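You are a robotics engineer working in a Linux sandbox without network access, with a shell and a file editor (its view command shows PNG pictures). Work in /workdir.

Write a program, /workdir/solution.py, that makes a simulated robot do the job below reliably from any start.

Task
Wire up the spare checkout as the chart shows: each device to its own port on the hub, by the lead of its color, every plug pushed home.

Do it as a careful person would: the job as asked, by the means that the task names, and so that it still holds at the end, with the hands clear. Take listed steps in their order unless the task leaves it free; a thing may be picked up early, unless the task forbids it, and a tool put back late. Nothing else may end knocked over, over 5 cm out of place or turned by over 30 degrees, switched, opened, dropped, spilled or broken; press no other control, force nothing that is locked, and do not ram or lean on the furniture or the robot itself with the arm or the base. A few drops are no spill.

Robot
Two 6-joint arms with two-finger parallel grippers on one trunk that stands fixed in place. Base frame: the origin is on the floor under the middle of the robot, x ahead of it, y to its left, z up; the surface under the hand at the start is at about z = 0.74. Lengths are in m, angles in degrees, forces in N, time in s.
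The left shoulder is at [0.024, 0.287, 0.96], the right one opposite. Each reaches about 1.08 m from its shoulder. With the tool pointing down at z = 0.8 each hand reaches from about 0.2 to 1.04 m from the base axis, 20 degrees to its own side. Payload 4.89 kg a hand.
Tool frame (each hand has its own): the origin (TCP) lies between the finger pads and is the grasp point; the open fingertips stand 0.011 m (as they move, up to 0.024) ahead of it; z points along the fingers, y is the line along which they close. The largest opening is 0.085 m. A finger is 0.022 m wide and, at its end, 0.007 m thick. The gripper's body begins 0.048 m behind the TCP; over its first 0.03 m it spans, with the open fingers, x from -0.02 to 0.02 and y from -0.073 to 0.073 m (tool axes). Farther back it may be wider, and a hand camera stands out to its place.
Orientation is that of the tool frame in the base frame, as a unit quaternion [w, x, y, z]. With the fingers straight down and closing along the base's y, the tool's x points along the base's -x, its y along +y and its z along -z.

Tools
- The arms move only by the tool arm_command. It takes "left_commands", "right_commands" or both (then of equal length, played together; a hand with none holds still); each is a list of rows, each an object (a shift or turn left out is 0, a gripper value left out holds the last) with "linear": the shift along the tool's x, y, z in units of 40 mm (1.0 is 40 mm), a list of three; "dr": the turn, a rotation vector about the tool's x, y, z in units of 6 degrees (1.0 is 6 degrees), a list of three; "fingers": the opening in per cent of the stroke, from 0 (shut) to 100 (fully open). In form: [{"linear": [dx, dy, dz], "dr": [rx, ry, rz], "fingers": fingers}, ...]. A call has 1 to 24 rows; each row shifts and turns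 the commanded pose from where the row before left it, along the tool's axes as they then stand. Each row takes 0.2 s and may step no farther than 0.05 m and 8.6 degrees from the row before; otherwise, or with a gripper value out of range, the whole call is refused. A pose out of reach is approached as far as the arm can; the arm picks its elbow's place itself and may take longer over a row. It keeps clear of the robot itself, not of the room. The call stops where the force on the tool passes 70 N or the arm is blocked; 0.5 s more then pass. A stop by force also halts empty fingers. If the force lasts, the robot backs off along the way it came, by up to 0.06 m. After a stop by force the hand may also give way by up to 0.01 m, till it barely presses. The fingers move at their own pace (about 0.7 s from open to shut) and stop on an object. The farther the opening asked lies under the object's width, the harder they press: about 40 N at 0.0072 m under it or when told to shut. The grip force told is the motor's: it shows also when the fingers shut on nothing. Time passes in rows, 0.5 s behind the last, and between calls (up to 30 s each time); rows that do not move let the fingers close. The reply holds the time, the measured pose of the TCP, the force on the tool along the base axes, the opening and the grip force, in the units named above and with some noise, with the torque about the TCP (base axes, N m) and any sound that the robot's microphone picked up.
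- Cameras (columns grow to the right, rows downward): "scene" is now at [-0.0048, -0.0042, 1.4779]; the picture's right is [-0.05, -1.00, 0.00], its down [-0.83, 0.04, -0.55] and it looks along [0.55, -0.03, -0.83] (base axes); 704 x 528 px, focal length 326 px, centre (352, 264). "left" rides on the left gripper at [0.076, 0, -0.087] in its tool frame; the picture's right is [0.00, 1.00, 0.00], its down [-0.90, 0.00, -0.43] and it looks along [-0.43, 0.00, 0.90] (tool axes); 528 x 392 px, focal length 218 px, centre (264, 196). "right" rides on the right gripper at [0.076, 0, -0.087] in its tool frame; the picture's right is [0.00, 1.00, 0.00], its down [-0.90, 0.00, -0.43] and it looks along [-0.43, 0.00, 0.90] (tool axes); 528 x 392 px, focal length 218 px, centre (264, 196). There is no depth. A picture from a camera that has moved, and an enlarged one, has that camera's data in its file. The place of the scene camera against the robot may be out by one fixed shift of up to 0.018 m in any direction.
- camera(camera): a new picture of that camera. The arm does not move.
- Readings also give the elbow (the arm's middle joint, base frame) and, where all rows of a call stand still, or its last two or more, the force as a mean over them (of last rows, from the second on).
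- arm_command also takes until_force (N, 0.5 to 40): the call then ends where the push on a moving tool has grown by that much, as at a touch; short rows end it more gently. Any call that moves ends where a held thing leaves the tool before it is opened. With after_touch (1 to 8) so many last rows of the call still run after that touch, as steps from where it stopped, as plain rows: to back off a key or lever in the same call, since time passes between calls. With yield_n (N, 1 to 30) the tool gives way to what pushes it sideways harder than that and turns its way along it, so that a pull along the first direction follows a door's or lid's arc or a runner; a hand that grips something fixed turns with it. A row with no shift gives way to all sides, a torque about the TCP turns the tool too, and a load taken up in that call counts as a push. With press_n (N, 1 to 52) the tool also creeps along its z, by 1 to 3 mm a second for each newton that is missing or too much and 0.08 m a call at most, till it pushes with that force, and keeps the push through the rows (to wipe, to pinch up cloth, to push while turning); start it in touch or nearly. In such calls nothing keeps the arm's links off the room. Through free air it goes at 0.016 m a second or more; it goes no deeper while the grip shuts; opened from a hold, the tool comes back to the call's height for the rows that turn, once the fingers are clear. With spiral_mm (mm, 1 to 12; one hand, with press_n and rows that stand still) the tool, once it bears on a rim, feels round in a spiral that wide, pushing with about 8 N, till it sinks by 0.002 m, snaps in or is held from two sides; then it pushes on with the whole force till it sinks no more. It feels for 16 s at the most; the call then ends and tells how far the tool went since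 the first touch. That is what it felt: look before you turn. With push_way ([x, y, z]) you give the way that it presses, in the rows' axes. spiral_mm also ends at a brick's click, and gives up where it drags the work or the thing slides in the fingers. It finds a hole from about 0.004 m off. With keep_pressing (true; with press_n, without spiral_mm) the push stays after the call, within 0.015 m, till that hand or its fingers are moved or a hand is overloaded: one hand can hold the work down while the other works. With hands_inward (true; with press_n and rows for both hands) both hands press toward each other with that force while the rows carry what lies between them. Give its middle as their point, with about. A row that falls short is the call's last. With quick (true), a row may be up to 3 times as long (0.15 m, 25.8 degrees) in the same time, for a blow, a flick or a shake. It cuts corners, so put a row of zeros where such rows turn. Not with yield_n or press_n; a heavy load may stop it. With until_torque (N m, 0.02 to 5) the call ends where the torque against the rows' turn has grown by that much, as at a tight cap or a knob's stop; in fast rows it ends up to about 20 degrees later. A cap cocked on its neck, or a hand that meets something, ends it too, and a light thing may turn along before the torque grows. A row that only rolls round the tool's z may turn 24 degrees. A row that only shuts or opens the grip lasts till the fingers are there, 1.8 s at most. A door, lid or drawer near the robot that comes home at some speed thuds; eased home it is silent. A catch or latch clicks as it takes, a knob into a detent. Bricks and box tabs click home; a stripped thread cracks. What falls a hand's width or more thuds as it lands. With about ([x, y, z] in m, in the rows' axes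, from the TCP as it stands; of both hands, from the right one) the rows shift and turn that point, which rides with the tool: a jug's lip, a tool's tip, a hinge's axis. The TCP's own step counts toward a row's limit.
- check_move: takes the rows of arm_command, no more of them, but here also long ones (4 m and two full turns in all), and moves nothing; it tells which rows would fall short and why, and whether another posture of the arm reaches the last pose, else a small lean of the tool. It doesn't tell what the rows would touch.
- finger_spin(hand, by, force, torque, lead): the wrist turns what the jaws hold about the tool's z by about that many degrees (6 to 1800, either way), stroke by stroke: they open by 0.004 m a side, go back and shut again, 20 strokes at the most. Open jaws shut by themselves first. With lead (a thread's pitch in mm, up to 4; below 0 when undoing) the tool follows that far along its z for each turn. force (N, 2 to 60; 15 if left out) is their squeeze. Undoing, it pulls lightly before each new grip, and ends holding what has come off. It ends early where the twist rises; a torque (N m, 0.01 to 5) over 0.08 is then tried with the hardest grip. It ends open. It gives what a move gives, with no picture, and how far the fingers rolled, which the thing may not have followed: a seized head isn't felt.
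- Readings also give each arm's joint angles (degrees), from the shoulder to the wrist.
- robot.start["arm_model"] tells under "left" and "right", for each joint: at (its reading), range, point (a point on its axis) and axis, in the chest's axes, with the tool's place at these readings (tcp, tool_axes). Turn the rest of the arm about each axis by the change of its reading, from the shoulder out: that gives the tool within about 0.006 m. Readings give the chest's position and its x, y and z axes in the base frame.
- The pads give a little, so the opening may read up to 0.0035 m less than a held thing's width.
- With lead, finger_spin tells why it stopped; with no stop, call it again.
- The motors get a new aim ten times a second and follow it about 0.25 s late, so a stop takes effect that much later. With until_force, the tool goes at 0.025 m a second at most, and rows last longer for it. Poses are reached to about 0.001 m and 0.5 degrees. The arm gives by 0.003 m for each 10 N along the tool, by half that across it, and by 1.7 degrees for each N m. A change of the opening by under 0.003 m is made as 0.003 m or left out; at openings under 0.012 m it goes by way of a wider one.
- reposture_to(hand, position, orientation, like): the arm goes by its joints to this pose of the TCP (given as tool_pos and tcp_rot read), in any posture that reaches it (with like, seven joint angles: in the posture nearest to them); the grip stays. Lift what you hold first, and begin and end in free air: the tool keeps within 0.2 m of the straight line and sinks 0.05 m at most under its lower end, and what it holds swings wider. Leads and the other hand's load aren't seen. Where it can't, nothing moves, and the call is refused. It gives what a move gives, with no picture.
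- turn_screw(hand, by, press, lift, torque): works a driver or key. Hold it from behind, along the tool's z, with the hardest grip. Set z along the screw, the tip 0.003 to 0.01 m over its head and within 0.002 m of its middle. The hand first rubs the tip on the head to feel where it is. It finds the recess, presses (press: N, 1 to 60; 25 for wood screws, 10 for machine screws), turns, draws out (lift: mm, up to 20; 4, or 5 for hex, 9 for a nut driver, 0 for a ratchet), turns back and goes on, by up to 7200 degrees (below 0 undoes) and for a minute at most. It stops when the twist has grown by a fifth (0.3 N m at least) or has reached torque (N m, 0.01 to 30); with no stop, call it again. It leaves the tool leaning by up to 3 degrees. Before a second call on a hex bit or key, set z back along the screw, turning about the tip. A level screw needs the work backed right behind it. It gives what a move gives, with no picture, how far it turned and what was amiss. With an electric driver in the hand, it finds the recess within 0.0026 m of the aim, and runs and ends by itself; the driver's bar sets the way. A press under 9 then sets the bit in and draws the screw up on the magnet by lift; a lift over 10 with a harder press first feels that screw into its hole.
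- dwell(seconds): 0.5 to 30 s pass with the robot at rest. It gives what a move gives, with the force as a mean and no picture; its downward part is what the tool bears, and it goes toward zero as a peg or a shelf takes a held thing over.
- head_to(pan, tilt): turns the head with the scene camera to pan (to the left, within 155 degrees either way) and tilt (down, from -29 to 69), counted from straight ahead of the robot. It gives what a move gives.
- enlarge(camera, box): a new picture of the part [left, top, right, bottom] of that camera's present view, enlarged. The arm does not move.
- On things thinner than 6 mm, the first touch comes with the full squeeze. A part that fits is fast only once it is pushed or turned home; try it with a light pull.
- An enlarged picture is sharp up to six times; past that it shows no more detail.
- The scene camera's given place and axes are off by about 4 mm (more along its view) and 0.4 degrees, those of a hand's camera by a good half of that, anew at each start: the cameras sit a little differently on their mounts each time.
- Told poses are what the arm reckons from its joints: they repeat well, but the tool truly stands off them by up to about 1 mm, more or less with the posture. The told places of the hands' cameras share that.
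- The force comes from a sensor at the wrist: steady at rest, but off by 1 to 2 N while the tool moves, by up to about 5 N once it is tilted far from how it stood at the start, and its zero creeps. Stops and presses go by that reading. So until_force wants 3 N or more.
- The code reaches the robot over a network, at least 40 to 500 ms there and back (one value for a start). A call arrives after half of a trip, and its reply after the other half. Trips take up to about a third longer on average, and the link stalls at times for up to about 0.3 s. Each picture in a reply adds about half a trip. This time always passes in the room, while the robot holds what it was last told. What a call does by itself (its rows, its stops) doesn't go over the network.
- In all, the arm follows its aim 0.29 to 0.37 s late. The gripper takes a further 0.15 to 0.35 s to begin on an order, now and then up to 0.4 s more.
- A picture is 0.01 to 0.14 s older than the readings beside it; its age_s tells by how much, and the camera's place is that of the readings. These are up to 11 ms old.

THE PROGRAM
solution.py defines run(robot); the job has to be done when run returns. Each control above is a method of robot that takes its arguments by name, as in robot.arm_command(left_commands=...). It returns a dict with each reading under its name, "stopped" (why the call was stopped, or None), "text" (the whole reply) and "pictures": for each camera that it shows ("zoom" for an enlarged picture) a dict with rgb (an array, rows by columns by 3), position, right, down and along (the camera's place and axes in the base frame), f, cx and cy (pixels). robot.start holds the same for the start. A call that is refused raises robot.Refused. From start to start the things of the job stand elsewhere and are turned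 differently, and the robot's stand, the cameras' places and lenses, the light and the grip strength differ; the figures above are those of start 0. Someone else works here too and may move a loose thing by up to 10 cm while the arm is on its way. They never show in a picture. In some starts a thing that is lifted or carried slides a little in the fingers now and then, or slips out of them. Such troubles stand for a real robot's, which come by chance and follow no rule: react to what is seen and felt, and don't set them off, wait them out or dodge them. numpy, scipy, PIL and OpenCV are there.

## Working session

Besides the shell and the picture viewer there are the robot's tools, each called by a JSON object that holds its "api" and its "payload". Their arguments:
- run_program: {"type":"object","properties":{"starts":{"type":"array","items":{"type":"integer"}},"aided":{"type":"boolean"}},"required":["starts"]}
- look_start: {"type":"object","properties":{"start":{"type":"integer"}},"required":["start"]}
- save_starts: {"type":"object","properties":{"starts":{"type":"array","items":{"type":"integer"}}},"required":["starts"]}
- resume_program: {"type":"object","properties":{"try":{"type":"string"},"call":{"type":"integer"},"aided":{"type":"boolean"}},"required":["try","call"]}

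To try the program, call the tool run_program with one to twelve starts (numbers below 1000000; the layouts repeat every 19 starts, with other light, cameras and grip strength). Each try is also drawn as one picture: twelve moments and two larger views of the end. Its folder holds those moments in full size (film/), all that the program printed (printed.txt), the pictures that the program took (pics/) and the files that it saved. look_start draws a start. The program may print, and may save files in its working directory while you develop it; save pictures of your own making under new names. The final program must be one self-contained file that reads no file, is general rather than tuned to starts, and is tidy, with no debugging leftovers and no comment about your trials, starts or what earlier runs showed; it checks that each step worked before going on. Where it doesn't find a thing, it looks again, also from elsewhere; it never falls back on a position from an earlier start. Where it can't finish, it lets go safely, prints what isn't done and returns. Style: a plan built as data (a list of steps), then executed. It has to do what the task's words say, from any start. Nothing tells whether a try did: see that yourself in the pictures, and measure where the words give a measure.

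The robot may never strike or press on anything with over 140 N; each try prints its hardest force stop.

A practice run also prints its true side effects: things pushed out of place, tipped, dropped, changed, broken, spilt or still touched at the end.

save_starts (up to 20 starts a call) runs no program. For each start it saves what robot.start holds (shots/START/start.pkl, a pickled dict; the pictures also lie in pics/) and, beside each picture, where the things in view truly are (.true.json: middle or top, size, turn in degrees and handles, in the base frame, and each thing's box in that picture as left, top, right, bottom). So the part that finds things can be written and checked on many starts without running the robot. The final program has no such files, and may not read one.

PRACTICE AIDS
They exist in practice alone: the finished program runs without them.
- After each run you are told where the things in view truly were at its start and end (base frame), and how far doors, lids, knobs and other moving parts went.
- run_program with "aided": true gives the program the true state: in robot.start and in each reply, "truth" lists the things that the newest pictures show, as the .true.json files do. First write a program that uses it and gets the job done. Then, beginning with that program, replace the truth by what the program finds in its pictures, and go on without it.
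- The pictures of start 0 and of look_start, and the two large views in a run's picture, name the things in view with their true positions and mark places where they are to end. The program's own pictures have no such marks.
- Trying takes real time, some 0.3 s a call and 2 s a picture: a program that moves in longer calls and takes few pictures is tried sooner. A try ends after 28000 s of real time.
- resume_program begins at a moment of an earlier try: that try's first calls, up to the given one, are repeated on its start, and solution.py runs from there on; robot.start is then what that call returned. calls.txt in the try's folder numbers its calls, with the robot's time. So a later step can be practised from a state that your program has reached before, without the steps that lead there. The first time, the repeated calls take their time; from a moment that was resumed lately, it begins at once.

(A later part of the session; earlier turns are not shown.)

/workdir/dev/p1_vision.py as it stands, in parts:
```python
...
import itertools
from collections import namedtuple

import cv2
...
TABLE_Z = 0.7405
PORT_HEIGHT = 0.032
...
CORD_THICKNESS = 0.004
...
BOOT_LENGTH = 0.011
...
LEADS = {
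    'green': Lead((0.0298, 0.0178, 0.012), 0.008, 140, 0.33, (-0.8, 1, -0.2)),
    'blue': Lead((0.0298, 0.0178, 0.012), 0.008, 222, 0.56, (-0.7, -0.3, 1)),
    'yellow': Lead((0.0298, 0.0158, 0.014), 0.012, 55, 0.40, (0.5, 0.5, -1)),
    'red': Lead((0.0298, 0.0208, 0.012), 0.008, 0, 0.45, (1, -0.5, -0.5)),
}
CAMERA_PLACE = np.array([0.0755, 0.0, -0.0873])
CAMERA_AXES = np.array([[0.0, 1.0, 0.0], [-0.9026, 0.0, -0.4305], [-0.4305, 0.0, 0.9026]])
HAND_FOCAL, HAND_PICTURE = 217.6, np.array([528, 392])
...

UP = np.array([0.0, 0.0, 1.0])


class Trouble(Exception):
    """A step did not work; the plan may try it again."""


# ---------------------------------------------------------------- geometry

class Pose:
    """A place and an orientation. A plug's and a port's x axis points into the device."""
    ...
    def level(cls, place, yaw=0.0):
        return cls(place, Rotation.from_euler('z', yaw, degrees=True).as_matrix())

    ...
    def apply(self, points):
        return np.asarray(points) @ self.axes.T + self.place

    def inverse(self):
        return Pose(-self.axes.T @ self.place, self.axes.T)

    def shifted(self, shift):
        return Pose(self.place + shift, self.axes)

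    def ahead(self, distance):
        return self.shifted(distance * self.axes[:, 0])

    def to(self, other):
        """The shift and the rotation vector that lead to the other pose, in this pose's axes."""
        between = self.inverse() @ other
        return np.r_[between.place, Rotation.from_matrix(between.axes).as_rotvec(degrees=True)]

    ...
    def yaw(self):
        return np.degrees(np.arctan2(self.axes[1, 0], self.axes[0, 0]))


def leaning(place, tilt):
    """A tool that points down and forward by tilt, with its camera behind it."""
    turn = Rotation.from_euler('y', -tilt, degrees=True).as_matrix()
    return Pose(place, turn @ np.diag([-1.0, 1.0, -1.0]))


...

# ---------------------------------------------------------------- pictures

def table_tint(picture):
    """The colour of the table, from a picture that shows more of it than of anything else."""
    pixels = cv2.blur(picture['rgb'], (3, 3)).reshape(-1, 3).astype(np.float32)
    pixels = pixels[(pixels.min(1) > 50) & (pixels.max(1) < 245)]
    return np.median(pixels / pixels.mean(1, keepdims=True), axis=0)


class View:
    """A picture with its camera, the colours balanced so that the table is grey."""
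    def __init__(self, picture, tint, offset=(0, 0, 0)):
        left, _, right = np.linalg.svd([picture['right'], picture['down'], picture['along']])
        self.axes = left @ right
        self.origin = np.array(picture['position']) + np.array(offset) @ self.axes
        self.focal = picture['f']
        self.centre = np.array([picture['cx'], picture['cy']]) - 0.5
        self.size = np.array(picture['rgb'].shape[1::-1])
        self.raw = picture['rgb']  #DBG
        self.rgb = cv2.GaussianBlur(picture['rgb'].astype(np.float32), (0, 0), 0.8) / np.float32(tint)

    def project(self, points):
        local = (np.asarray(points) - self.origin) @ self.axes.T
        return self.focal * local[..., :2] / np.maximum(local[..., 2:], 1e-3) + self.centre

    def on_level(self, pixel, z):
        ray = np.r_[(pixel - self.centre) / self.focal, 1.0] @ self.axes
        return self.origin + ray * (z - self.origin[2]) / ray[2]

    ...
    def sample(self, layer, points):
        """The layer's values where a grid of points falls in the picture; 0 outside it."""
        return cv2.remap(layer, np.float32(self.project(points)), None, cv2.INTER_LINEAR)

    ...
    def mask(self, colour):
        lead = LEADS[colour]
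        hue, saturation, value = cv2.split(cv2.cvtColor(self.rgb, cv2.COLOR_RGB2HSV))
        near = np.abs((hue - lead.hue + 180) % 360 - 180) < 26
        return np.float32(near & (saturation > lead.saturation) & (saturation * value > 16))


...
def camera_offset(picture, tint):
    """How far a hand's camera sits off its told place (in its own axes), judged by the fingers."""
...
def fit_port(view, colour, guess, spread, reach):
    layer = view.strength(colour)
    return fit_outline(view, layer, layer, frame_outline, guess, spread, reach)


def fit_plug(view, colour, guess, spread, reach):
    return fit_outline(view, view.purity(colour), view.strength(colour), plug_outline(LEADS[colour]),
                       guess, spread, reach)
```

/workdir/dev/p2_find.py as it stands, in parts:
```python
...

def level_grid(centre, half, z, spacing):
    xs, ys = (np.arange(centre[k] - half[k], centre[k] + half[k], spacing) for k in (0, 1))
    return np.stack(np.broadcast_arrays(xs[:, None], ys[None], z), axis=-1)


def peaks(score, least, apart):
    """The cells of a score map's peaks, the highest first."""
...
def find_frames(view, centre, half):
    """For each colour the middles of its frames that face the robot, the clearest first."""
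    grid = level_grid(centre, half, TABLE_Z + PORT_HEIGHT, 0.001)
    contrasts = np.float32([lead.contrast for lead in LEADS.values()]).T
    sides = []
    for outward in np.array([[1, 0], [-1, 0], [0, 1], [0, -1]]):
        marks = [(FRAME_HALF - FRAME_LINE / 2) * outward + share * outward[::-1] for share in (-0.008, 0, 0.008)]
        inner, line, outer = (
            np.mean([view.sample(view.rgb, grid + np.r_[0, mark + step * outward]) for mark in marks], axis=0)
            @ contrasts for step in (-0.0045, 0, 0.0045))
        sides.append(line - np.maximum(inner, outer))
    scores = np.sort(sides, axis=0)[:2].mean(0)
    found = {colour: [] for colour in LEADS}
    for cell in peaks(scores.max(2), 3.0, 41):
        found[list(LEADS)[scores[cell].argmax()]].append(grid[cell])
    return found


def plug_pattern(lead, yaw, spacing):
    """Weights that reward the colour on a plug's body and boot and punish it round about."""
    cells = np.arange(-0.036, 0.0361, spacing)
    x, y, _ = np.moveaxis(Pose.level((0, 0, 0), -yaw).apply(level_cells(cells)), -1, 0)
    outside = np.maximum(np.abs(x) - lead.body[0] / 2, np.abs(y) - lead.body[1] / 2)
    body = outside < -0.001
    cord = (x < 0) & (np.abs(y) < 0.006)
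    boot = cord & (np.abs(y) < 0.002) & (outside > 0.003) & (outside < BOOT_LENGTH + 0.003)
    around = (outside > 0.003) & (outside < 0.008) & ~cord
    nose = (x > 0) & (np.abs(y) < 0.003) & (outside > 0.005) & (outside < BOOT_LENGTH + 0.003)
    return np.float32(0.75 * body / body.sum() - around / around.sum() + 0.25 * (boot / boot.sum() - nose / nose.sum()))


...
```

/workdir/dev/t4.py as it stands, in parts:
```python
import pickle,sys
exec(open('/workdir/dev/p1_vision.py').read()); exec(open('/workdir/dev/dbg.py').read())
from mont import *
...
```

```bash
cd /workdir; python - <<'E'
s=open('dev/p2_find.py').read()
old=s[s.index("def plug_pattern"):]
new='''def plug_pattern(lead, yaw):
    """Weights that reward the colour on a plug's body and boot and punish it round about."""
    cells = level_grid((0, 0), (PATTERN_HALF, PATTERN_HALF), 0.0)
    x, y, _ = np.moveaxis(Pose.level((0, 0, 0), -yaw).apply(cells), -1, 0)
    outside = np.maximum(np.abs(x) - lead.body[0] / 2, np.abs(y) - lead.body[1] / 2)
    body = outside < -0.001
    around = (outside > 0.003) & (outside < 0.008) & ((x > 0) | (np.abs(y) > 0.006))
    ends = (np.abs(y) < 0.0025) & (outside > 0.004) & (outside < BOOT_LENGTH + 0.003)
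    return np.float32(0.75 * body / body.sum() - around / around.sum() - 0.5 * np.sign(x) * ends / ends.sum())


def find_plugs(view, colour, centre, half):
    """The rough poses of the plugs of that colour that lie on the table, the clearest first."""
    lead = LEADS[colour]
    grid = level_grid(centre, np.add(half, 0.08), TABLE_Z + lead.body[2] / 2)
    seen = view.sample(view.mask(colour), grid)
    bulky = ndimage.maximum_filter(ndimage.uniform_filter(seen, 51) > 0.75, 71)
    yaws = np.arange(-180, 180, 7.5)
    scores = np.array([cv2.filter2D(seen, -1, plug_pattern(lead, yaw)) for yaw in yaws])
    best = scores.max(0) * ~bulky * np.all(np.abs(grid[..., :2] - centre[:2]) < half, axis=-1)
    return [(Pose.level(grid[cell], yaws[scores[:, cell[0], cell[1]].argmax()]), best[cell])
            for cell in peaks(best, 0.58, 33)]
'''
s=s.replace(old,new)
s=s.replace('''def level_grid(centre, half, z, spacing):
    xs, ys = (np.arange(centre[k] - half[k], centre[k] + half[k], spacing) for k in (0, 1))
''','''def level_grid(centre, half, z):
    """Points 1 mm apart on a level rectangle."""
    xs, ys = (centre[k] + np.arange(-round(half[k] * 1000), round(half[k] * 1000) + 1) / 1000 for k in (0, 1))
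''').replace("level_grid(centre, half, TABLE_Z + PORT_HEIGHT, 0.001)","level_grid(centre, half, TABLE_Z + PORT_HEIGHT)")
open('dev/p2_find.py','w').write(s)

s=open('dev/p1_vision.py').read()
s=s.replace("from collections import namedtuple\n","from collections import deque, namedtuple\nfrom dataclasses import dataclass\n")
s=s.replace('''UP = np.array([0.0, 0.0, 1.0])
''','''FINGER_BOX = (114, 150, 414, 373)
PAD_END, PAD_HALF, FINGER_THICKNESS, STROKE = 0.0235, 0.011, 0.008, 0.085
KNUCKLE = (0.02, 0.065, -0.048)

# ---------------------------------------------------------------- how the work is done

ROW_SECONDS, TURN_SPEED = 0.2, 35
FREE_SPEED, CARRY_SPEED, FEEL_SPEED = 0.2, 0.08, 0.015
PARK_PLACE = np.array([0.42, 0.38, 1.07])
WORK_CENTRE, WORK_HALF = np.array([0.58, -0.05, TABLE_Z]), np.array([0.22, 0.5])
PATTERN_HALF = 0.036
TILT, LEAST_TILT, MOST_TILT = 15, 8, 35
GRIP_PLAY = 0.009
CARRY_Z = TABLE_Z + PORT_HEIGHT + 0.022
PUSH_STEP, MOST_PUSH, JAM_PUSH, SIDE_GIVE = 0.0015, 56, 13, 0.0001
SEATED_GAP = 0.0012
ATTEMPTS, ROUNDS = 5, 3

UP = np.array([0.0, 0.0, 1.0])
''')
s=s.replace('''        return np.degrees(np.arctan2(self.axes[1, 0], self.axes[0, 0]))
''','''        return np.degrees(np.arctan2(self.axes[1, 0], self.axes[0, 0]))

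    @property
    def rise(self):
        """How far the x axis points up."""
        return np.degrees(np.arcsin(self.axes[2, 0]))
''')
s=s.replace('''    """A step did not work; the plan may try it again."""
''','''    """A step did not work; the plan may try it again."""


class Blocked(Trouble):
    """A step had better wait until the others are done."""
''')
open('dev/p1_vision.py','w').write(s)
E
cat > dev/p3_hand.py <<'E'


# ---------------------------------------------------------------- a hand

def zoom_box(size, pixel, zoom):
    """The part of a picture to enlarge so that the pixel is as near its middle as may be."""
    extent = np.round(size / zoom)
    corner = np.clip(np.round(pixel - extent / 2), 0, size - extent)
    return [int(edge) for edge in (*corner, *(corner + extent))]


class Hand:
    """One arm with its gripper and its camera."""

    def __init__(self, robot, side):
        self.robot, self.side = robot, side
        self.tint, self.offset = np.ones(3), np.zeros(3)
        self.rest = leaning(PARK_PLACE * [1, 1 if side == 'left' else -1, 1], 0)
        self.note(robot.start)

    def note(self, reply):
        scalar, *vector = reply[f'{self.side}_tcp_rot']
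        self.pose = Pose(reply[f'{self.side}_tool_pos'], Rotation.from_quat([*vector, scalar]).as_matrix())
        self.force = np.array(reply[f'{self.side}_ft_force'])
        self.opening = reply[f'{self.side}_opening']
        return reply

    def rows(self, target, count):
        change = self.pose.to(target)
        poses = [Pose.step(change * k / count) for k in range(count + 1)]
        steps = [before.to(after) for before, after in zip(poses, poses[1:])]
        return [{'linear': (step[:3] / 0.04).tolist(), 'dr': (step[3:] / 6).tolist()} for step in steps]

    def send(self, rows, **options):
        for first in range(0, len(rows), 24):
            reply = self.note(self.robot.arm_command(**{f'{self.side}_commands': rows[first:first + 24]}, **options))
            if reply['stopped']:
                dbg('  stopped:', reply['stopped'][:110], self.pose, self.force)  #DBG
                break
        return reply

    def glide(self, target, speed=FREE_SPEED, **options):
        """Go straight by as much as lies between the tool and the target."""
        change = self.pose.to(target)
        seconds = max(np.linalg.norm(change[:3]) / speed, np.linalg.norm(change[3:]) / TURN_SPEED, ROW_SECONDS)
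        return self.send(self.rows(target, int(np.ceil(seconds / ROW_SECONDS))), **options)

    def nudge(self, shift, speed=FREE_SPEED, **options):
        return self.glide(self.pose.shifted(shift), speed, **options)

    def move(self, target, speed=FREE_SPEED):
        """Go straight to the target and check that the tool got there."""
        for _ in range(3):
            stopped = self.glide(target, speed)['stopped']
            if stopped:
                raise Trouble(f'the {self.side} hand {stopped}')
            if self.is_at(target):
                return
        raise Trouble(f'the {self.side} hand does not reach {target.place.round(3)}')

    def is_at(self, target):
        miss = self.pose.to(target)
        return np.linalg.norm(miss[:3]) < 0.0025 and np.linalg.norm(miss[3:]) < 1.5

    def rise_to(self, z, speed=FREE_SPEED):
        if self.pose.place[2] < z - 0.002:
            self.move(self.pose.shifted(UP * (z - self.pose.place[2])), speed)

    def reaches(self, target):
        reply = self.robot.check_move(**{f'{self.side}_commands': self.rows(target, 1)})
        return f'{self.side} hand would fall short' not in reply

    def open_to(self, opening):
        if abs(self.opening - opening) > 0.002:
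            self.send([{'fingers': float(np.clip(100 * opening / STROKE, 0, 100))}])

    def picture(self, box):
        self.note(self.robot.dwell(seconds=0.5))
        return self.robot.enlarge(camera=self.side, box=list(box))['pictures']['zoom']

    def look(self, place, zoom):
        """A view from where the hand is, enlarged about that place."""
        local = CAMERA_AXES @ (self.pose.inverse().apply(place) - CAMERA_PLACE)
        pixel = HAND_PICTURE / 2 + HAND_FOCAL * local[:2] / local[2]
        return View(self.picture(zoom_box(HAND_PICTURE, pixel, zoom)), self.tint, self.offset)


def grip_pose(plug, tilt, height):
    """The tool's pose with the pads' ends astride the plug's middle, their lowest corner at that height."""
    tool = Pose.level(plug.place, plug.yaw) @ leaning((0, 0, 0), tilt)
    tool = tool.shifted(-PAD_END * tool.axes[:, 2])
    lowest = tool.apply([[-PAD_HALF, 0, PAD_END], [PAD_HALF, 0, PAD_END]])[:, 2].min()
    return tool.shifted(UP * (height - lowest))


def foremost(tool, opening):
    """How far ahead the fingers and their knuckles reach."""
    corners = [(PAD_HALF, opening / 2 + FINGER_THICKNESS, PAD_END), KNUCKLE]
    return max(tool.apply(np.multiply(corners, (x, y, 1)))[:, 0].max() for x in (-1, 1) for y in (-1, 1))
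E
cat > dev/p4_job.py <<'E'


# ---------------------------------------------------------------- the job

@dataclass(eq=False)
class Port:
    """A socket, the hand that serves it, and where the plug meant for it was last seen."""
    colour: str
    owner: str
    pose: Pose
    hand: Hand = None
    plug: Pose = None
    entered: bool = False
    wired: bool = False

    def __str__(self):
        return f'the {self.colour} port of the {self.owner}'

    @property
    def lead(self):
        return LEADS[self.colour]

    def seat(self, gap=0.0):
        """The pose of a plug that is in line with the port, its body that far from the face."""
        return self.pose.ahead(-self.lead.body[0] / 2 - gap)

    def gap(self, plug):
        return -self.seat().to(plug)[0]


class Checkout:
    """What is known of the checkout, and the steps that wire it up. A step that fails raises Trouble."""

    def __init__(self, robot):
        self.robot = robot
        self.hands = [Hand(robot, side) for side in ('left', 'right')]
        self.ports = []
        self.scene_error = np.zeros(3)

    @property
    def face_x(self):
        return np.median([port.pose.place[0] for port in self.ports])

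    def partner(self, port):
        return next(other for other in self.ports if other.colour == port.colour and other is not port)

    # ------------------------------------------------------------ keeping the hands out of the way

    def park(self, hand):
        if hand.is_at(hand.rest):
            return
        if self.ports and hand.pose.place[2] < PARK_PLACE[2] - 0.05:
            self.stand_back(hand, hand.pose.place[1])
        hand.rise_to(PARK_PLACE[2])
        hand.move(hand.rest)

    def stand_back(self, hand, y):
        """Hold the hand upright and open, high over the strip of table in front of the devices."""
        hand.rise_to(CARRY_Z + 0.04)
        hand.move(leaning([self.face_x - 0.1, y, TABLE_Z + 0.21], 0))
        hand.open_to(STROKE)

    def take_turn(self, hand):
        """Park the other hand, and bring this one in from where it is parked."""
        for other in self.hands:
            if other is not hand:
                self.park(other)
        if hand.is_at(hand.rest):
            hand.move(leaning([self.face_x - 0.1, hand.rest.place[1] / 2, PARK_PLACE[2] - 0.07], 0))

    def let_go(self):
        """Set down whatever a hand still holds, and lift the hand clear."""
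        for hand in self.hands:
            hand.note(self.robot.dwell(seconds=0.5))
            if hand.pose.place[2] > CARRY_Z + 0.06:
                continue
            if self.holding is hand and hand.opening > 0.002:
                back = min(0.0, self.face_x - 0.06 - hand.pose.place[0])
                hand.nudge(np.array([back, 0, 0]), FEEL_SPEED, until_force=25)
                hand.nudge(UP * (TABLE_Z + PAD_END - hand.pose.place[2]), FEEL_SPEED, until_force=4)
                hand.nudge(UP * 0.001)
            self.release(hand)

    def release(self, hand):
        if self.holding is hand:
            hand.open_to(hand.opening + GRIP_PLAY)
            self.holding = None
        hand.rise_to(CARRY_Z + 0.04, CARRY_SPEED)

    holding = None

    # ------------------------------------------------------------ finding the ports

    def scene_view(self, centre, zoom):
        whole = self.robot.camera(camera='scene')['pictures']['scene']
        view = View(whole, np.ones(3))
        box = zoom_box(view.size, view.project(centre), zoom)
        picture = self.robot.enlarge(camera='scene', box=box)['pictures']['zoom']
        return View(dict(picture, position=picture['position'] - self.scene_error), table_tint(picture))

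    def views_of_the_row(self):
        yield self.scene_view(WORK_CENTRE, 2.0)
        for share in (0.4, -0.4):
            yield self.scene_view(WORK_CENTRE + [0, share * WORK_HALF[1], 0], 3.2)
        for hand in self.hands:
            hand.move(Pose(hand.rest.place * [1, 0.4, 1], leaning((0, 0, 0), 10).axes))
            picture = hand.picture((0, 0, *HAND_PICTURE.tolist()))
            hand.move(hand.rest)
            yield View(picture, table_tint(picture))

    def find_ports(self):
        """Find the two frames of each colour; the hub's four are those that stand closest together."""
        found = {colour: [] for colour in LEADS}
        for view in self.views_of_the_row():
            frames = find_frames(view, WORK_CENTRE, WORK_HALF)
            row_x = np.median([place[0] for places in frames.values() for place in places[:2]] or [np.inf])
            for colour, places in frames.items():
                for place in places:
                    fresh = all(abs(place[1] - known[1]) > 0.06 for known in found[colour])
                    if fresh and abs(place[0] - row_x) < 0.012 and len(found[colour]) < 2:
                        found[colour].append(place)
            if all(len(places) == 2 for places in found.values()):
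                break
        else:
            raise Trouble('not all of the ports are to be seen')
        hub = min(itertools.product(*found.values()), key=lambda places: np.ptp(np.array(places)[:, 1]))
        middle = np.mean(list(found.values()), axis=(0, 1))
        self.ports = [Port(colour, 'hub' if place is on_hub else 'device', Pose.level(place),
                           self.hands[0 if np.mean(places, axis=0)[1] > middle[1] else 1])
                      for (colour, places), on_hub in zip(found.items(), hub) for place in places]
        self.ports.sort(key=lambda port: -port.pose.place[1])

    def calibrate(self, hand):
        """Balance the hand camera's colours on the table, and find its place from the open fingers."""
        self.take_turn(hand)
        hand.open_to(STROKE)
        middle = np.mean([port.pose.place[1] for port in self.ports if port.hand is hand])
        for sideways in (0, 0.08, -0.08):
            hand.move(leaning([self.face_x - 0.13, middle + sideways, TABLE_Z + 0.075], 0))
            picture = hand.picture(FINGER_BOX)
            hand.tint = table_tint(picture)
            hand.offset, matched = camera_offset(picture, hand.tint)
            dbg('calibrate', hand.side, hand.offset * 1e3, matched, hand.tint, pic='fingers')  #DBG
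            if matched > 0.7:
                return
        raise Trouble(f'the {hand.side} camera does not show the fingers clearly')

    def view_of_port(self, port, back=0.065):
        hand = port.hand
        self.take_turn(hand)
        hand.rise_to(port.pose.place[2] + 0.04)
        hand.move(port.pose @ leaning([-back, 0, 0.04], TILT))
        hand.open_to(STROKE)
        return hand.look(port.pose.place, 4.0)

    def measure(self, port):
        """Fix a port's pose from close by, with the camera that will guide the plug into it."""
        for back in (0.07, 0.09):
            view = self.view_of_port(port, back)
            for place in find_frames(view, port.pose.place, (0.04, 0.04))[port.colour][:2]:
                pose, matched = fit_port(view, port.colour, Pose.level(place), [0.004] * 3 + [0.01, 0.01, 1], 0.002)
                dbg('port', port, pose, matched, pic='port')  #DBG
                if matched > 0.8:
                    error, port.pose = port.pose.place - pose.place, pose
                    self.scene_error += error
                    for other in self.ports[self.ports.index(port) + 1:]:
                        other.pose = other.pose.shifted(-error)
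                    return
        raise Trouble(f'{port} does not show clearly')

    # ------------------------------------------------------------ finding the plugs

    def loose_plugs(self, view, colour):
        """Rough poses of the plugs of that colour that are in no port, from left to right."""
        ports = [port for port in self.ports if port.colour == colour]
        centre = np.array([self.face_x - 0.165, np.mean([port.pose.place[1] for port in ports])])
        plugs = []
        for plug, score in find_plugs(view, colour, centre, (0.15, 0.35)):
            if not any(port.entered and np.linalg.norm(
                    view.on_level(view.project(plug.place), port.pose.place[2]) - port.seat().place) < 0.025
                    for port in ports):
                plugs.append((plug, score))
        dbg('  loose', colour, plugs)  #DBG
        wanted = sum(not port.entered for port in ports)
        return sorted((plug for plug, _ in plugs[:wanted]), key=lambda plug: -plug.place[1])

    def allot(self, view, colour):
        """Give the left plug to the left port, so that the lead is not crossed. Tell whether all were seen."""
        ports = [port for port in self.ports if port.colour == colour and not port.entered]
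        plugs = self.loose_plugs(view, colour)
        if len(plugs) == len(ports):
            for port, plug in zip(ports, plugs):
                port.plug = plug
        return plugs

    def find_leads(self):
        for hand in self.hands:
            self.park(hand)
        view = self.scene_view([self.face_x - 0.1, np.mean([port.pose.place[1] for port in self.ports]), TABLE_Z], 1.9)
        for colour in LEADS:
            self.allot(view, colour)

    def views_of_the_leads(self, port):
        hand = port.hand
        y = np.mean([(other.plug or other.pose).place[1] for other in (port, self.partner(port)) if not other.entered])
        for sideways in (0, 0.1, -0.1):
            self.stand_back(hand, y + sideways)
            yield hand.look([self.face_x - 0.12, y, TABLE_Z], 1.0)
        self.park(hand)
        view = self.scene_view([self.face_x - 0.1, y, TABLE_Z], 2.0)
        self.take_turn(hand)
        yield view

    def spot_plug(self, port):
        """Find the plug for a port afresh, looking from further places while one of its lead is hidden."""
        wanted, fallback = 1 + (not self.partner(port).entered), None
        for view in self.views_of_the_leads(port):
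            plugs = self.allot(view, port.colour)
            dbg(None, pic='overview', view=view)  #DBG
            if len(plugs) == wanted:
                return port.plug
            fallback = plugs[0] if plugs else fallback
        if fallback is None:
            raise Blocked(f'no loose {port.colour} plug is to be seen')
        return fallback

    def examine(self, hand, colour, rough):
        """The exact pose of a lying plug, from just above it."""
        yaw = rough.yaw if abs(rough.yaw) < 45 else 0
        above = Pose.level(np.minimum(rough.place, [self.face_x - 0.04, np.inf, np.inf]), yaw)
        poses = [grip_pose(above, tilt, TABLE_Z + 0.055) for tilt in (TILT, LEAST_TILT, 0, -10, -20)]
        hover = next((pose for pose in poses if hand.reaches(pose)), None)
        if hover is None:
            raise Trouble(f'the {colour} plug is out of reach')
        hand.open_to(0.05)
        hand.move(hover)
        view = hand.look(rough.place, 3.2)
        for guess, _ in find_plugs(view, colour, rough.place, (0.02, 0.02))[:1]:
            plug, matched = fit_plug(view, colour, guess, [0.005, 0.005, 0.002, 4, 4, 10], 0.005)
            dbg('examine', colour, plug, matched, pic='examine')  #DBG
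            if matched > 0.5:
                return plug, view
        dbg('examine failed', pic='examine', view=view)  #DBG
        raise Trouble(f'the {colour} plug is no longer where it was seen')

    # ------------------------------------------------------------ handling a plug

    def grip(self, hand, colour, plug, tilt, bottom):
        """Shut the fingers on a plug's sides, above any cord that lies by it. Give its pose in the hand."""
        width = LEADS[colour].body[1]
        low = grip_pose(plug, tilt, bottom)
        hand.move(low.shifted(UP * 0.022))
        hand.open_to(width + GRIP_PLAY)
        if hand.glide(low, FEEL_SPEED, until_force=5)['stopped']:
            hand.nudge(UP * 0.001)
        for _ in range(2):
            dbg('  down', low.to(hand.pose) * [1e3, 1e3, 1e3, 1, 1, 1], hand.force)  #DBG
            if hand.pose.place[2] - low.place[2] > 0.006:
                raise Blocked(f'something lies in the way of the fingers at the {colour} plug')
            hand.open_to(0)
            self.holding = hand
            dbg('  shut', hand.opening, hand.force)  #DBG
            if abs(hand.opening - width) < 0.0013:
                return self.sight_in_hand(hand, colour, hand.pose.inverse() @ plug)
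            hand.open_to(width + GRIP_PLAY)
            self.holding = None
            hand.nudge(UP * CORD_THICKNESS)
        raise Blocked(f'the fingers do not shut on the {colour} plug alone')

    def sight_in_hand(self, hand, colour, held):
        """Where the plug now sits in the hand; it may have slid or swung between the pads."""
        view = hand.look((hand.pose @ held).place, 4.5)
        across = hand.pose.axes[:, 1]
        expected = hand.pose @ held
        guess = Pose.level(expected.place, expected.yaw) @ Pose.step([0, 0, 0, 0, -expected.rise, 0])
        best, most = None, 0.0
        for swing, slide in itertools.product((0, -15, 15), (0, -0.006, 0.006)):
            plug, matched = fit_plug(view, colour, guess @ Pose.step([slide, 0, 0, 0, swing, 0]),
                                     [0.004, 0.002, 0.003, 1, 8, 1.5], 0.004)
            if matched > most:
                best, most = plug, matched
                dbg('  in hand', expected.to(plug) * [1e3, 1e3, 1e3, 1, 1, 1], matched, pic='in hand')  #DBG
            if most > 0.6:
                break
        if most < 0.45:
            dbg(None, pic='in hand?', view=view)  #DBG
            raise Trouble(f'the {colour} plug does not show between the fingers')
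        return hand.pose.inverse() @ best

    def carry(self, hand, held, goal):
        """Take a held plug over the cords to a pose."""
        back = held.inverse()
        for plug in (hand.pose @ held, goal):
            hand.move(plug.shifted(UP * (CARRY_Z - plug.place[2])) @ back, CARRY_SPEED)
            if hand.opening < 0.008:
                raise Trouble('the plug has slipped out of the fingers')
        hand.move(goal @ back, CARRY_SPEED)

    def line_up(self, port, held):
        """Hold the plug in line with the port, its tip just short of it."""
        hand = port.hand
        for _ in range(3):
            before, held = held, self.sight_in_hand(hand, port.colour, held)
            tool = port.seat(port.lead.tip + 0.005) @ held.inverse()
            if foremost(port.seat() @ held.inverse(), hand.opening) > port.pose.place[0] + 0.002 \
                    or not LEAST_TILT - 2 < -tool.rise < MOST_TILT:
                raise Trouble(f'the {port.colour} plug has slid too far in the fingers')
            hand.move(tool, CARRY_SPEED)
            change = before.to(held)
            if np.linalg.norm(change[:3]) < 0.0015 and np.linalg.norm(change[3:]) < 2.5:
                break
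        return held

    def push(self, port, held):
        """Push in small steps, giving way sideways, until the plug snaps home or will go no further."""
        hand, axes = port.hand, port.pose.axes
        unloaded, pushes_left = hand.force - self.preload, 40
        while pushes_left:
            tip = port.pose.inverse().apply((hand.pose @ held).ahead(port.lead.body[0] / 2 + port.lead.tip).place)
            load = (hand.force - unloaded) @ axes
            dbg('    tip', tip * 1e3, load)  #DBG
            if -load[0] > MOST_PUSH or (-load[0] > JAM_PUSH and tip[0] < 0.0005):
                break
            aside = -0.6 * tip[1:] if tip[0] < -0.001 else SIDE_GIVE * load[1:]
            reply = hand.nudge(axes @ np.r_[PUSH_STEP, aside])
            if reply['stopped']:
                break
            if 'heard' in reply['text']:  #DBG
                dbg('    heard', reply.get('heard'))  #DBG
            pushes_left = min(pushes_left - 1, 2 if 'snap' in reply['text'] else np.inf)
        for _ in range(6):
            load = (hand.force - unloaded) @ axes
            if np.linalg.norm(load) < 4.5:
                break
            hand.nudge(axes @ (load * [0.00022, SIDE_GIVE, SIDE_GIVE]))
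        dbg('    eased', (hand.force - unloaded) @ axes)  #DBG
        return tip[0] > 0.002

    preload = 0.0

    def sight_in_port(self, view, port):
        """The pose of the plug that sits in the port, or None."""
        fits = [fit_plug(view, port.colour, port.seat(gap), [0.004, 0.001, 0.0005, 1, 2, 2], 0.003)
                for gap in (port.lead.tip / 2, 0)]
        plug, matched = max(fits, key=lambda fit: fit[1])
        dbg('  in port', port, port.seat().to(plug) * [1e3, 1e3, 1e3, 1, 1, 1], matched, pic='in port')  #DBG
        return plug if matched > 0.55 else None

    def press_home(self, port, held):
        """Push the plug in, let go, and see that it has stayed home."""
        hand = port.hand
        port.entered = self.push(port, held)
        if not port.entered:
            raise Trouble(f'the plug does not enter {port}')
        hand.open_to(port.lead.body[1] + GRIP_PLAY + 0.002)
        self.holding = None
        plug = self.sight_in_port(hand.look(port.seat().place, 4.0), port)
        self.release(hand)
        port.wired = plug is not None and port.gap(plug) < SEATED_GAP
        if not port.wired:
            raise Trouble(f'the plug is not home in {port}')

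    # ------------------------------------------------------------ the steps at a port

    def connect(self, port):
        hand = port.hand
        self.take_turn(hand)
        if port.entered:
            plug = self.check(port)
            if port.wired:
                return
            if plug is not None:
                return self.press_home(port, self.grip(hand, port.colour, plug, TILT, plug.place[2] - 0.008))
        plug, view = self.examine(hand, port.colour, self.spot_plug(port))
        bottom = max(TABLE_Z, plug.place[2] - port.lead.body[2] / 2 - 0.001) + 0.0012
        tilts = [tilt + plug.rise for tilt in (TILT, 12, LEAST_TILT + 1)]
        tilt = next((tilt for tilt in tilts if hand.reaches(grip_pose(plug, tilt, bottom))), None)
        if tilt is None:
            raise Trouble(f'the {port.colour} plug is out of reach')
        held = self.grip(hand, port.colour, plug, tilt, bottom)
        self.carry(hand, held, port.seat(port.lead.tip + 0.012))
        self.press_home(port, self.line_up(port, held))

    def check(self, port):
        """Look whether the port's plug is home. Give the pose of the plug that sits in it, if any."""
        plug = self.sight_in_port(self.view_of_port(port), port)
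        port.entered = plug is not None
        port.wired = port.entered and port.gap(plug) < SEATED_GAP
        return plug


# ---------------------------------------------------------------- the plan

Step = namedtuple('Step', 'action subjects')


def wiring_order(ports):
    """The order in which the fewest plugs get buried under the cords of those that are already in."""
    def burial(first, later):
        if later.plug is None:
            return 0.0
        distance = first.pose.place - later.plug.place
        return np.exp(-(distance[1] / 0.03) ** 2) * np.clip(1.5 - distance[0] / 0.15, 0.2, 1)

    costs = {pair: burial(*pair) for pair in itertools.permutations(ports, 2)}

    def cost(order):
        changes = sum(first.hand is not later.hand for first, later in zip(order, order[1:]))
        return sum(costs[pair] for pair in itertools.combinations(order, 2)) + 0.03 * changes

    return min(itertools.permutations(ports), key=cost)


def search_plan(job):
    return [Step(job.park, [hand]) for hand in job.hands] + [Step(job.find_ports, [])]


def survey_plan(job):
    plan = []
    for hand in job.hands:
        plan.append(Step(job.calibrate, [hand]))
        plan += [Step(job.measure, [port]) for port in job.ports if port.hand is hand]
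    return plan + [Step(job.find_leads, [])]


def wiring_plan(job):
    plan = [Step(job.connect, [port]) for port in wiring_order([port for port in job.ports if not port.wired])]
    return plan + [Step(job.check, [port]) for port in job.ports]


def execute(job, plan):
    """Run the steps. One that fails is tried again: at once, or after the like steps if it is blocked."""
    queue, complete = deque((step, 1) for step in plan), True
    while queue:
        step, attempt = queue.popleft()
        dbg('STEP', step.action.__name__, *[getattr(subject, 'side', subject) for subject in step.subjects], attempt)  #DBG
        try:
            step.action(*step.subjects)
        except (Trouble, job.robot.Refused) as trouble:
            print(f'{step.action.__name__}, attempt {attempt}: {trouble}')
            dbg('TROUBLE', trouble)  #DBG
            job.let_go()
            like = sum(other.action == step.action for other, _ in queue)
            if attempt < ATTEMPTS:
                queue.insert(like if isinstance(trouble, Blocked) else 0, (step, attempt + 1))
            else:
                complete = False
    return complete


def run(robot):
    job = Checkout(robot)
    DBG['robot'] = robot  #DBG
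    if execute(job, search_plan(job)) and execute(job, survey_plan(job)):
        for _ in range(ROUNDS):
            execute(job, wiring_plan(job))
            if all(port.wired for port in job.ports):
                break
    execute(job, [Step(job.park, [hand]) for hand in job.hands])
    missing = [str(port) for port in job.ports if not port.wired]
    if not job.ports:
        print('Not done: the ports were not found, so nothing is wired.')
    elif missing:
        print('Not done: no plug is home in ' + ', '.join(missing) + '.')
    else:
        print('Done: all eight plugs are home.')
E
cat > dev/dbg.py <<'E'
import os, pickle  #DBG
DBG = {'fit': None, 'n': 0, 'file': None}  #DBG
def dbg_fit(view, pose, points, edges, clear, matched):  #DBG
    DBG['fit'] = (view, view.project(pose.apply(points)), edges, clear, matched)  #DBG
def dbg_image():  #DBG
    view, px, edges, clear, matched = DBG['fit']  #DBG
    im = np.ascontiguousarray(view.raw.copy())  #DBG
    for p, e, c in zip(px, edges, clear):  #DBG
        good = c and np.linalg.norm(p - e) < 1.5  #DBG
        cv2.circle(im, tuple(np.int32(p * 16)), 16, (255, 0, 255) if good else (0, 255, 255), -1, shift=4)  #DBG
    return im  #DBG
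def dbg_text(a):  #DBG
    if isinstance(a, Pose): return f"[{' '.join(f'{x*1e3:.1f}' for x in a.place)} | {' '.join(f'{x:.1f}' for x in Rotation.from_matrix(a.axes).as_euler('xyz', degrees=True))}]"  #DBG
    if isinstance(a, np.ndarray): return '[' + ' '.join(f'{x:.2f}' for x in a.ravel()) + ']'  #DBG
    if isinstance(a, (list, tuple)): return '(' + ' '.join(map(dbg_text, a)) + ')'  #DBG
    if isinstance(a, (float, np.floating)): return f'{a:.4g}'  #DBG
    return str(a)  #DBG
def dbg(*args, pic=None, view=None):  #DBG
    if DBG['file'] is None: DBG['file'] = open('dbg.txt', 'w'); os.makedirs('dbg', exist_ok=True)  #DBG
    tag = ''  #DBG
    if pic and (view or DBG['fit']):  #DBG
        DBG['n'] += 1; tag = f" <{DBG['n']}>"  #DBG
        cv2.imwrite(f"dbg/{DBG['n']:03d}_{pic.replace(' ', '_')}.jpg", (view.raw if view else dbg_image())[::-1, ::-1, ::-1])  #DBG
        v = view or DBG['fit'][0]  #DBG
        pickle.dump(v.source, open(f"dbg/{DBG['n']:03d}.pkl", 'wb'))  #DBG
    print(' '.join(dbg_text(a) for a in args if a is not None) + tag, file=DBG['file'], flush=True)  #DBG
E
sed -i "s/        self.raw = picture\['rgb'\]  #DBG/        self.raw, self.source = picture['rgb'], (picture, tint, offset)  #DBG/" dev/p1_vision.py
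cat > dev/build.sh <<'E'
#!/bin/bash
cd /workdir/dev
if [ "$1" = final ]; then cat p1_vision.py p2_find.py p3_hand.py p4_job.py | grep -v '#DBG' > ../solution.py
else cat p1_vision.py p2_find.py p3_hand.py p4_job.py dbg.py $1 > ../solution.py; fi
python -m py_compile ../solution.py && wc -l ../solution.py; rm -rf ../__pycache__
E
chmod +x dev/build.sh; dev/build.sh; python dev/t5.py | cut -c1-200 | head -24
```

```text
973 ../solution.py
start 1 {'green': [(602, 51), (600, 271)], 'blue': [(601, 152), (602, 4), (828, 419)], 'yellow': [(603, -42), (604, -190)], 'red': [(603, -90), (605, -307)]}
    scene  g:0.98/4/3 g:0.97/7/5 b:0.96/6/-0 b:0.96/6/-0 y:0.98/4/4 y:0.98/6/-3 r:0.97/8/-2 r:0.95/11/-2
    left 0.99  g:0.96/3/-2 g:0.94/3/-4 b:0.96/4/-0 b:0.95/4/-0 y:0.98/1/-3 y:0.85/1/-3 r:0.75/6/110
    right 0.99  g:0.94/1/3 b:0.89/3/7 y:0.98/1/4 y:0.95/1/4 r:0.97/4/-2 r:0.95/5/-2
start 2 {'green': [(659, 170), (659, -48)], 'blue': [(659, 48), (659, -95)], 'yellow': [(659, -142), (659, -288)], 'red': [(659, -188), (659, -403)]}
    scene  g:0.98/13/2 g:0.97/13/2 b:0.97/15/2 b:0.96/15/2 y:0.98/12/1 y:0.98/11/1 r:0.94/11/0 r:0.91/11/0
    left 0.97  g:0.98/3/2 g:0.97/3/2 b:0.96/6/-5 b:0.95/4/2 y:0.92/5/-6 y:0.73/7/-14
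    right 0.98  g:0.90/3/2 b:0.96/2/2 b:0.93/2/2 y:0.99/1/1 y:0.99/2/1 r:0.96/3/0 r:0.93/4/0
start 4 {'green': [(566, 162), (563, -55)], 'blue': [(565, 43), (563, -103), (798, 309)], 'yellow': [(562, -150), (559, -296), (673, -298)], 'red': [(562, -196), (558, -414), (361, -251)]}
    scene  g:0.98/17/2 g:0.97/18/-5 b:0.98/18/-2 b:0.96/19/-0 y:0.98/16/1 y:0.96/15/-6 r:0.98/15/-2 r:0.97/14/-0
    left 0.99  g:0.90/3/2 g:0.89/1/2 b:0.92/2/-2 b:0.85/4/-0 y:0.90/2/-6 y:0.74/5/2 r:0.65/3/-53 r:0.62!!-0.18,0.34
    right 0.95  g:0.98/1/2 g:0.97/3/2 b:0.96/2/-2 b:0.95/2/7 y:0.98/3/1 y:0.98/2/2 r:0.95/2/-2 r:0.93/2/-0
start 5 {'green': [(565, 275), (566, 55)], 'blue': [(566, 154), (566, 8), (796, 423)], 'yellow': [(566, -38), (567, -185)], 'red': [(567, -302), (567, -85)]}
    scene  g:0.98/21/0 g:0.97/21/0 b:0.97/19/-2 b:0.82/20/6 y:0.98/18/-2 y:0.96/21/5 r:0.97/21/0 r:0.97/21/0
    left 0.99  g:0.96/3/0 g:0.96/2/0 b:0.97/2/-2 b:0.96/4/-2 y:0.99/1/-2 y:0.92/1/-2 r:0.93/4/0
    right 0.95  g:0.96/2/8 b:0.96/2/-2 b:0.62/2/6 y:0.97/2/5 y:0.90/2/5 r:0.96/3/0 r:0.94/3/0
start 6 {'green': [(555, 255), (552, 35)], 'blue': [(554, 135), (552, -10), (742, 64)], 'yellow': [(552, -57), (550, -202), (663, -197)], 'red': [(551, -103), (549, -320)]}
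    scene  g:0.98/14/2 g:0.98/13/2 b:0.97/15/-2 b:0.97/14/-2 y:0.99/13/-4 y:0.99/14/-4 r:0.98/14/-5 r:0.97/13/2
    left 0.90  g:0.97/1/2 g:0.96/1/2 b:0.96/2/-2 b:0.95/3/-2 y:0.98/1/-4 y:0.97/2/-4 r:0.96/3/-5 r:0.62/12/-12
    right 1.00  b:0.95/2/6 b:0.83/4/6 y:0.97/1/4 y:0.87/1/4 r:0.92/1/2 r:0.91/1/2
start 7 {'green': [(611, 234), (611, 13)], 'blue': [(611, 113), (611, -33), (844, 386)], 'yellow': [(612, -80), (612, -226)], 'red': [(612, -128), (613, -345)]}
    scene  g:0.98/25/3 g:0.98/24/3 b:0.97/19/4 b:0.97/22/4 y:0.97/17/-6 y:0.96/18/2 r:0.98/15/-3 r:0.96/15/-3
    left 1.00  g:0.96/5/3 g:0.90/7/-4 b:0.94/5/-4 b:0.86/8/4 y:0.88/2/-6 y:0.72/4/-14 y:0.65!!-0.18,-0.22 r:0.80/5/-3
    right 0.98  b:0.93/5/4 b:0.92/5/4 y:0.99/2/2 y:0.99/1/2 r:0.97/4/-3 r:0.89/4/-3
```

{"api": "run_program", "payload": {"starts": [0]}}

```text
start 0: the program ran to its end; ended at 428 s after 427 calls; force stops 0; side effects: none; picture: runs/008_start0/film.png
truly, at the start (base frame, m): green lead middle [0.366, 0.208, 0.744]; green plug middle [0.475, 0.164, 0.746], turned -86.0 degrees; green plug middle [0.472, 0.265, 0.746], turned -83.0 degrees; blue lead middle [0.369, 0.111, 0.743]; blue plug middle [0.443, 0.017, 0.746], turned -116.0 degrees; blue plug middle [0.488, 0.111, 0.746], turned -115.0 degrees; yellow lead middle [0.354, -0.095, 0.743]; yellow plug middle [0.456, -0.031, 0.747], turned -83.0 degrees; yellow plug middle [0.468, -0.134, 0.747], turned -83.0 degrees; red lead middle [0.37, -0.219, 0.743]; red plug middle [0.489, -0.217, 0.746], turned -115.0 degrees; red plug middle [0.445, -0.312, 0.746], turned -115.0 degrees; wiring chart middle [0.8, -0.087, 0.873], turned -84.0 degrees
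truly, at the end (base frame, m): green lead middle [0.436, 0.156, 0.758]; green plug middle [0.532, 0.049, 0.772], turned -90.0 degrees; green plug middle [0.532, 0.264, 0.772], turned -88.0 degrees; blue lead middle [0.429, 0.073, 0.755]; blue plug middle [0.532, 0.003, 0.772], turned -90.0 degrees; blue plug middle [0.532, 0.146, 0.772], turned -90.0 degrees; yellow lead middle [0.429, -0.114, 0.755]; yellow plug middle [0.534, -0.043, 0.772], turned -90.0 degrees; yellow plug middle [0.534, -0.188, 0.772], turned -90.0 degrees; red lead middle [0.437, -0.196, 0.758]; red plug middle [0.532, -0.089, 0.772], turned -89.0 degrees; red plug middle [0.533, -0.303, 0.772], turned -90.0 degrees; machine lid middle [0.398, 0.48, 0.755], turned 90.0 degrees; globe middle [0.548, 0.505, 0.788], turned 90.0 degrees; lock knob middle [0.463, 0.61, 0.75], turned 90.0 degrees; sealing ring middle [0.343, 0.615, 0.746], turned 90.0 degrees
Done: all eight plugs are home.
```

```bash
cd /workdir; cat > dev/log.sh <<'E'
#!/bin/bash
grep -v '^    tip' /workdir/runs/$1/dbg.txt | cut -c1-170
E
chmod +x dev/log.sh; dev/log.sh 008_start0 | grep -v STEP | head -90; grep -A22 'STEP connect' runs/008_start0/dbg.txt | grep 'tip' | head -30
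```

```text
calibrate left [-0.80 -1.04 -2.09] 1 [1.08 1.02 0.89] <1>
port the green port of the device [548.2 265.5 772.7 | 0.0 -0.0 -0.0] 1 <2>
port the blue port of the device [548.1 146.2 772.7 | 0.0 0.0 -0.0] 1 <3>
port the green port of the hub [548.4 49.2 772.6 | 0.0 -0.0 -0.0] 1 <4>
port the blue port of the hub [548.3 3.0 772.8 | -0.0 -0.0 -0.0] 1 <5>
calibrate right [0.42 1.61 4.00] 1 [1.09 1.01 0.91] <6>
port the yellow port of the hub [547.3 -42.4 773.0 | 0.0 0.0 -0.2] 1 <7>
port the red port of the hub [547.5 -88.6 772.9 | 0.0 0.0 -0.1] 1 <8>
port the yellow port of the device [548.3 -187.5 772.6 | 0.0 -0.0 -0.0] 1 <9>
port the red port of the device [547.3 -302.6 773.3 | 0.0 0.0 -0.0] 1 <10>
  loose green (([475.2 276.4 746.5 | 0.0 0.0 7.5] 0.9815) ([478.2 174.4 746.5 | 0.0 0.0 7.5] 0.976))
  loose blue (([492.2 118.6 746.5 | 0.0 0.0 -22.5] 0.9676) ([445.2 22.6 746.5 | 0.0 0.0 -22.5] 0.9647))
  loose yellow (([467.2 -131.0 747.5 | 0.0 0.0 7.5] 0.9887) ([455.2 -25.0 747.5 | 0.0 0.0 7.5] 0.9884))
  loose red (([491.2 -217.6 746.5 | 0.0 0.0 -22.5] 0.9563) ([446.2 -313.6 746.5 | 0.0 0.0 -22.5] 0.9553))
  loose yellow (([468.2 -133.0 747.5 | 0.0 0.0 7.5] 0.9817) ([455.2 -30.0 747.5 | 0.0 0.0 7.5] 0.9666))
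 <11>
examine yellow [454.8 -30.3 747.7 | 0.1 0.2 6.9] 1 <12>
  down [0.09 0.38 0.11 0.07 0.12 -0.07] [0.30 -0.30 0.40]
  shut 0.016 [0.20 -0.30 0.60]
  in hand [-0.94 0.69 1.06 -0.21 1.05 0.18] 0.6258 <13>
  in hand [-0.28 -0.30 -0.26 0.06 -0.46 -0.06] 0.6442 <14>
    heard snap
    eased [-2.60 -0.01 -1.50]
  in port the yellow port of the hub [0.47 -0.08 0.28 -0.17 -0.57 0.27] 0.9517 <15>
  loose red (([492.2 -217.6 746.5 | 0.0 0.0 -22.5] 0.9161) ([447.2 -311.6 746.5 | 0.0 0.0 -22.5] 0.8978))
 <16>
examine red [490.1 -217.4 746.4 | -0.2 -0.1 -25.1] 1 <17>
  down [0.17 -0.63 0.12 0.16 0.02 -0.08] [0.50 -0.70 0.70]
  shut 0.0208 [0.50 -0.80 0.70]
  in hand [-0.93 -0.62 1.03 0.11 0.68 -0.12] 0.6723 <18>
  in hand [0.43 0.20 0.18 0.20 -0.43 -0.01] 0.678 <19>
    heard snap
    eased [-3.40 1.19 -2.30]
  in port the red port of the hub [0.36 0.07 0.40 0.20 -0.10 0.70] 0.9623 <20>
  loose red (([449.2 -310.6 746.5 | 0.0 0.0 -45.0] 0.8923))
 <21>
examine red [447.3 -309.5 746.6 | -0.2 0.1 -45.2] 1 <22>
  down [0.43 0.18 0.44 -0.23 0.17 0.29] [0.10 -0.60 0.30]
  shut 0.0208 [0.10 -0.40 0.40]
  in hand [-0.61 0.36 0.71 0.45 0.65 -0.39] 0.6742 <23>
  in hand [0.51 -0.06 0.22 -0.04 -0.71 -0.12] 0.6723 <24>
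    heard snap
    eased [-4.10 0.30 -1.80]
  in port the red port of the device [0.72 0.02 0.15 0.20 0.45 0.21] 0.943 <25>
  loose yellow (([469.2 -135.0 747.5 | 0.0 0.0 0.0] 0.9362))
 <26>
examine yellow [467.5 -133.8 747.6 | -0.0 0.2 5.2] 1 <27>
  down [-0.38 0.02 -0.18 0.10 -0.07 0.01] [-0.10 0.00 0.50]
  shut 0.016 [0.00 -0.10 0.50]
  in hand [-1.13 0.25 1.02 -0.03 1.17 -0.15] 0.638 <28>
  in hand [0.35 -0.15 0.22 0.11 -0.50 0.07] 0.638 <29>
    heard snap
    eased [-2.20 0.30 -1.80]
  in port the yellow port of the device [-0.22 -0.06 -0.05 0.24 -0.96 0.27] 0.9247 <30>
  loose blue (([492.2 110.6 746.5 | 0.0 0.0 -22.5] 0.9428) ([446.2 15.6 746.5 | 0.0 0.0 -30.0] 0.9295))
 <31>
examine blue [444.7 17.1 746.6 | 0.0 0.5 -25.9] 1 <32>
  down [-0.31 -0.27 0.39 0.15 -0.09 -0.32] [-1.00 0.00 -0.10]
  shut 0.018 [-0.70 0.60 -0.10]
  in hand [-1.17 0.14 0.83 -0.00 0.53 0.03] 0.6582 <33>
  in hand [0.22 -0.27 0.08 -0.01 -0.39 -0.04] 0.6604 <34>
    heard snap
    eased [-2.50 -1.20 -1.80]
  in port the blue port of the hub [-0.13 0.50 0.14 0.20 0.21 0.10] 0.9574 <35>
  loose green (([475.2 161.4 746.5 | 0.0 0.0 7.5] 0.9631) ([475.2 265.4 746.5 | 0.0 0.0 7.5] 0.9524))
 <36>
examine green [473.6 161.4 746.0 | -0.0 -0.2 9.7] 1 <37>
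  down [0.04 0.23 0.68 -0.01 0.46 0.06] [-1.10 0.70 0.60]
  shut 0.018 [-1.10 0.50 0.20]
  in hand [-1.14 0.27 0.94 0.17 0.55 -0.09] 0.6687 <38>
  in hand [0.24 0.43 -0.04 -0.06 -0.05 0.12] 0.6792 <39>
    heard snap
    eased [-3.20 -0.70 -1.20]
  in port the green port of the hub [-0.17 0.41 0.03 0.23 0.19 -0.12] 0.9504 <40>
  loose green (([477.2 262.4 746.5 | 0.0 0.0 37.5] 0.9612))
 <41>
examine green [475.6 262.5 745.9 | 0.2 -1.0 37.0] 1 <42>
  down [-0.35 -0.17 -0.19 0.25 0.03 0.03] [-1.20 0.50 0.40]
  shut 0.018 [-1.10 0.40 0.60]
  in hand [-1.16 -0.25 1.34 -0.18 1.54 0.08] 0.641 <43>
  in hand [-0.04 0.18 -0.01 0.13 -0.34 0.01] 0.6752 <44>
    heard snap
    eased [15.90 -1.29 -15.70]
  in port the green port of the device [-0.42 -0.30 0.48 0.09 1.42 0.11] 0.9559 <45>
  loose blue (([497.2 110.6 746.5 | 0.0 0.0 0.0] 0.9433))
 <46>
examine blue [493.3 110.4 746.4 | 0.1 0.2 -2.1] 1 <47>
  down [-0.26 -0.44 -0.63 -0.02 0.06 0.13] [-0.70 0.10 0.70]
  shut 0.018 [-1.10 0.10 1.00]
  in hand [-1.25 0.09 0.94 -0.02 0.95 -0.04] 0.6646 <48>
    tip [-4.72 -0.15 0.13] [0.00 0.00 0.00]
    tip [-3.78 -0.19 -0.00] [0.10 -0.10 0.00]
    tip [-1.98 0.41 -0.40] [-0.40 0.20 -0.10]
    tip [-0.08 0.32 -0.30] [-0.00 0.10 0.20]
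    tip [0.68 0.16 0.03] [-0.90 -0.40 1.80]
    tip [2.18 -0.14 0.23] [-2.90 -0.51 1.50]
    tip [3.24 0.03 0.37] [-4.40 -0.31 1.00]
    tip [4.95 -0.17 0.27] [-3.50 -0.21 0.40]
    tip [5.75 -0.27 0.27] [-5.30 -0.61 0.90]
    tip [6.21 -0.11 0.21] [-7.80 -0.52 1.30]
    tip [7.07 -0.01 0.44] [-9.80 -0.43 2.30]
    tip [7.73 -0.01 0.28] [-11.10 -0.23 2.50]
    tip [9.00 -0.05 0.22] [-9.50 0.07 0.20]
    tip [10.50 -0.04 0.32] [-8.90 -0.22 0.10]
    tip [-5.02 0.36 -0.16] [0.00 0.00 0.00]
    tip [-3.02 0.31 -0.15] [-0.40 -0.10 -0.00]
    tip [-2.02 0.21 -0.15] [-0.10 -0.00 -0.00]
    tip [-0.52 0.27 0.55] [-1.90 0.30 1.10]
    tip [0.44 0.02 0.38] [-4.50 0.49 0.80]
    tip [0.90 0.02 0.32] [-6.30 0.49 0.70]
    tip [1.66 0.12 0.67] [-9.50 0.48 1.60]
    tip [2.32 -0.03 0.41] [-10.20 0.68 1.70]
    tip [2.98 0.12 0.35] [-13.50 0.67 2.60]
    tip [3.06 -0.02 0.38] [-16.80 1.07 1.70]
    tip [4.36 0.08 0.68] [-16.10 -0.93 1.10]
    tip [4.42 0.08 0.62] [-20.40 0.76 1.90]
    tip [8.06 -0.01 0.48] [-15.80 -1.03 0.90]
    tip [8.26 0.03 0.48] [-17.80 0.87 1.30]
    tip [-4.38 -0.36 0.31] [0.00 0.00 0.00]
    tip [-3.48 0.54 -0.79] [-0.10 -0.10 0.10]
```

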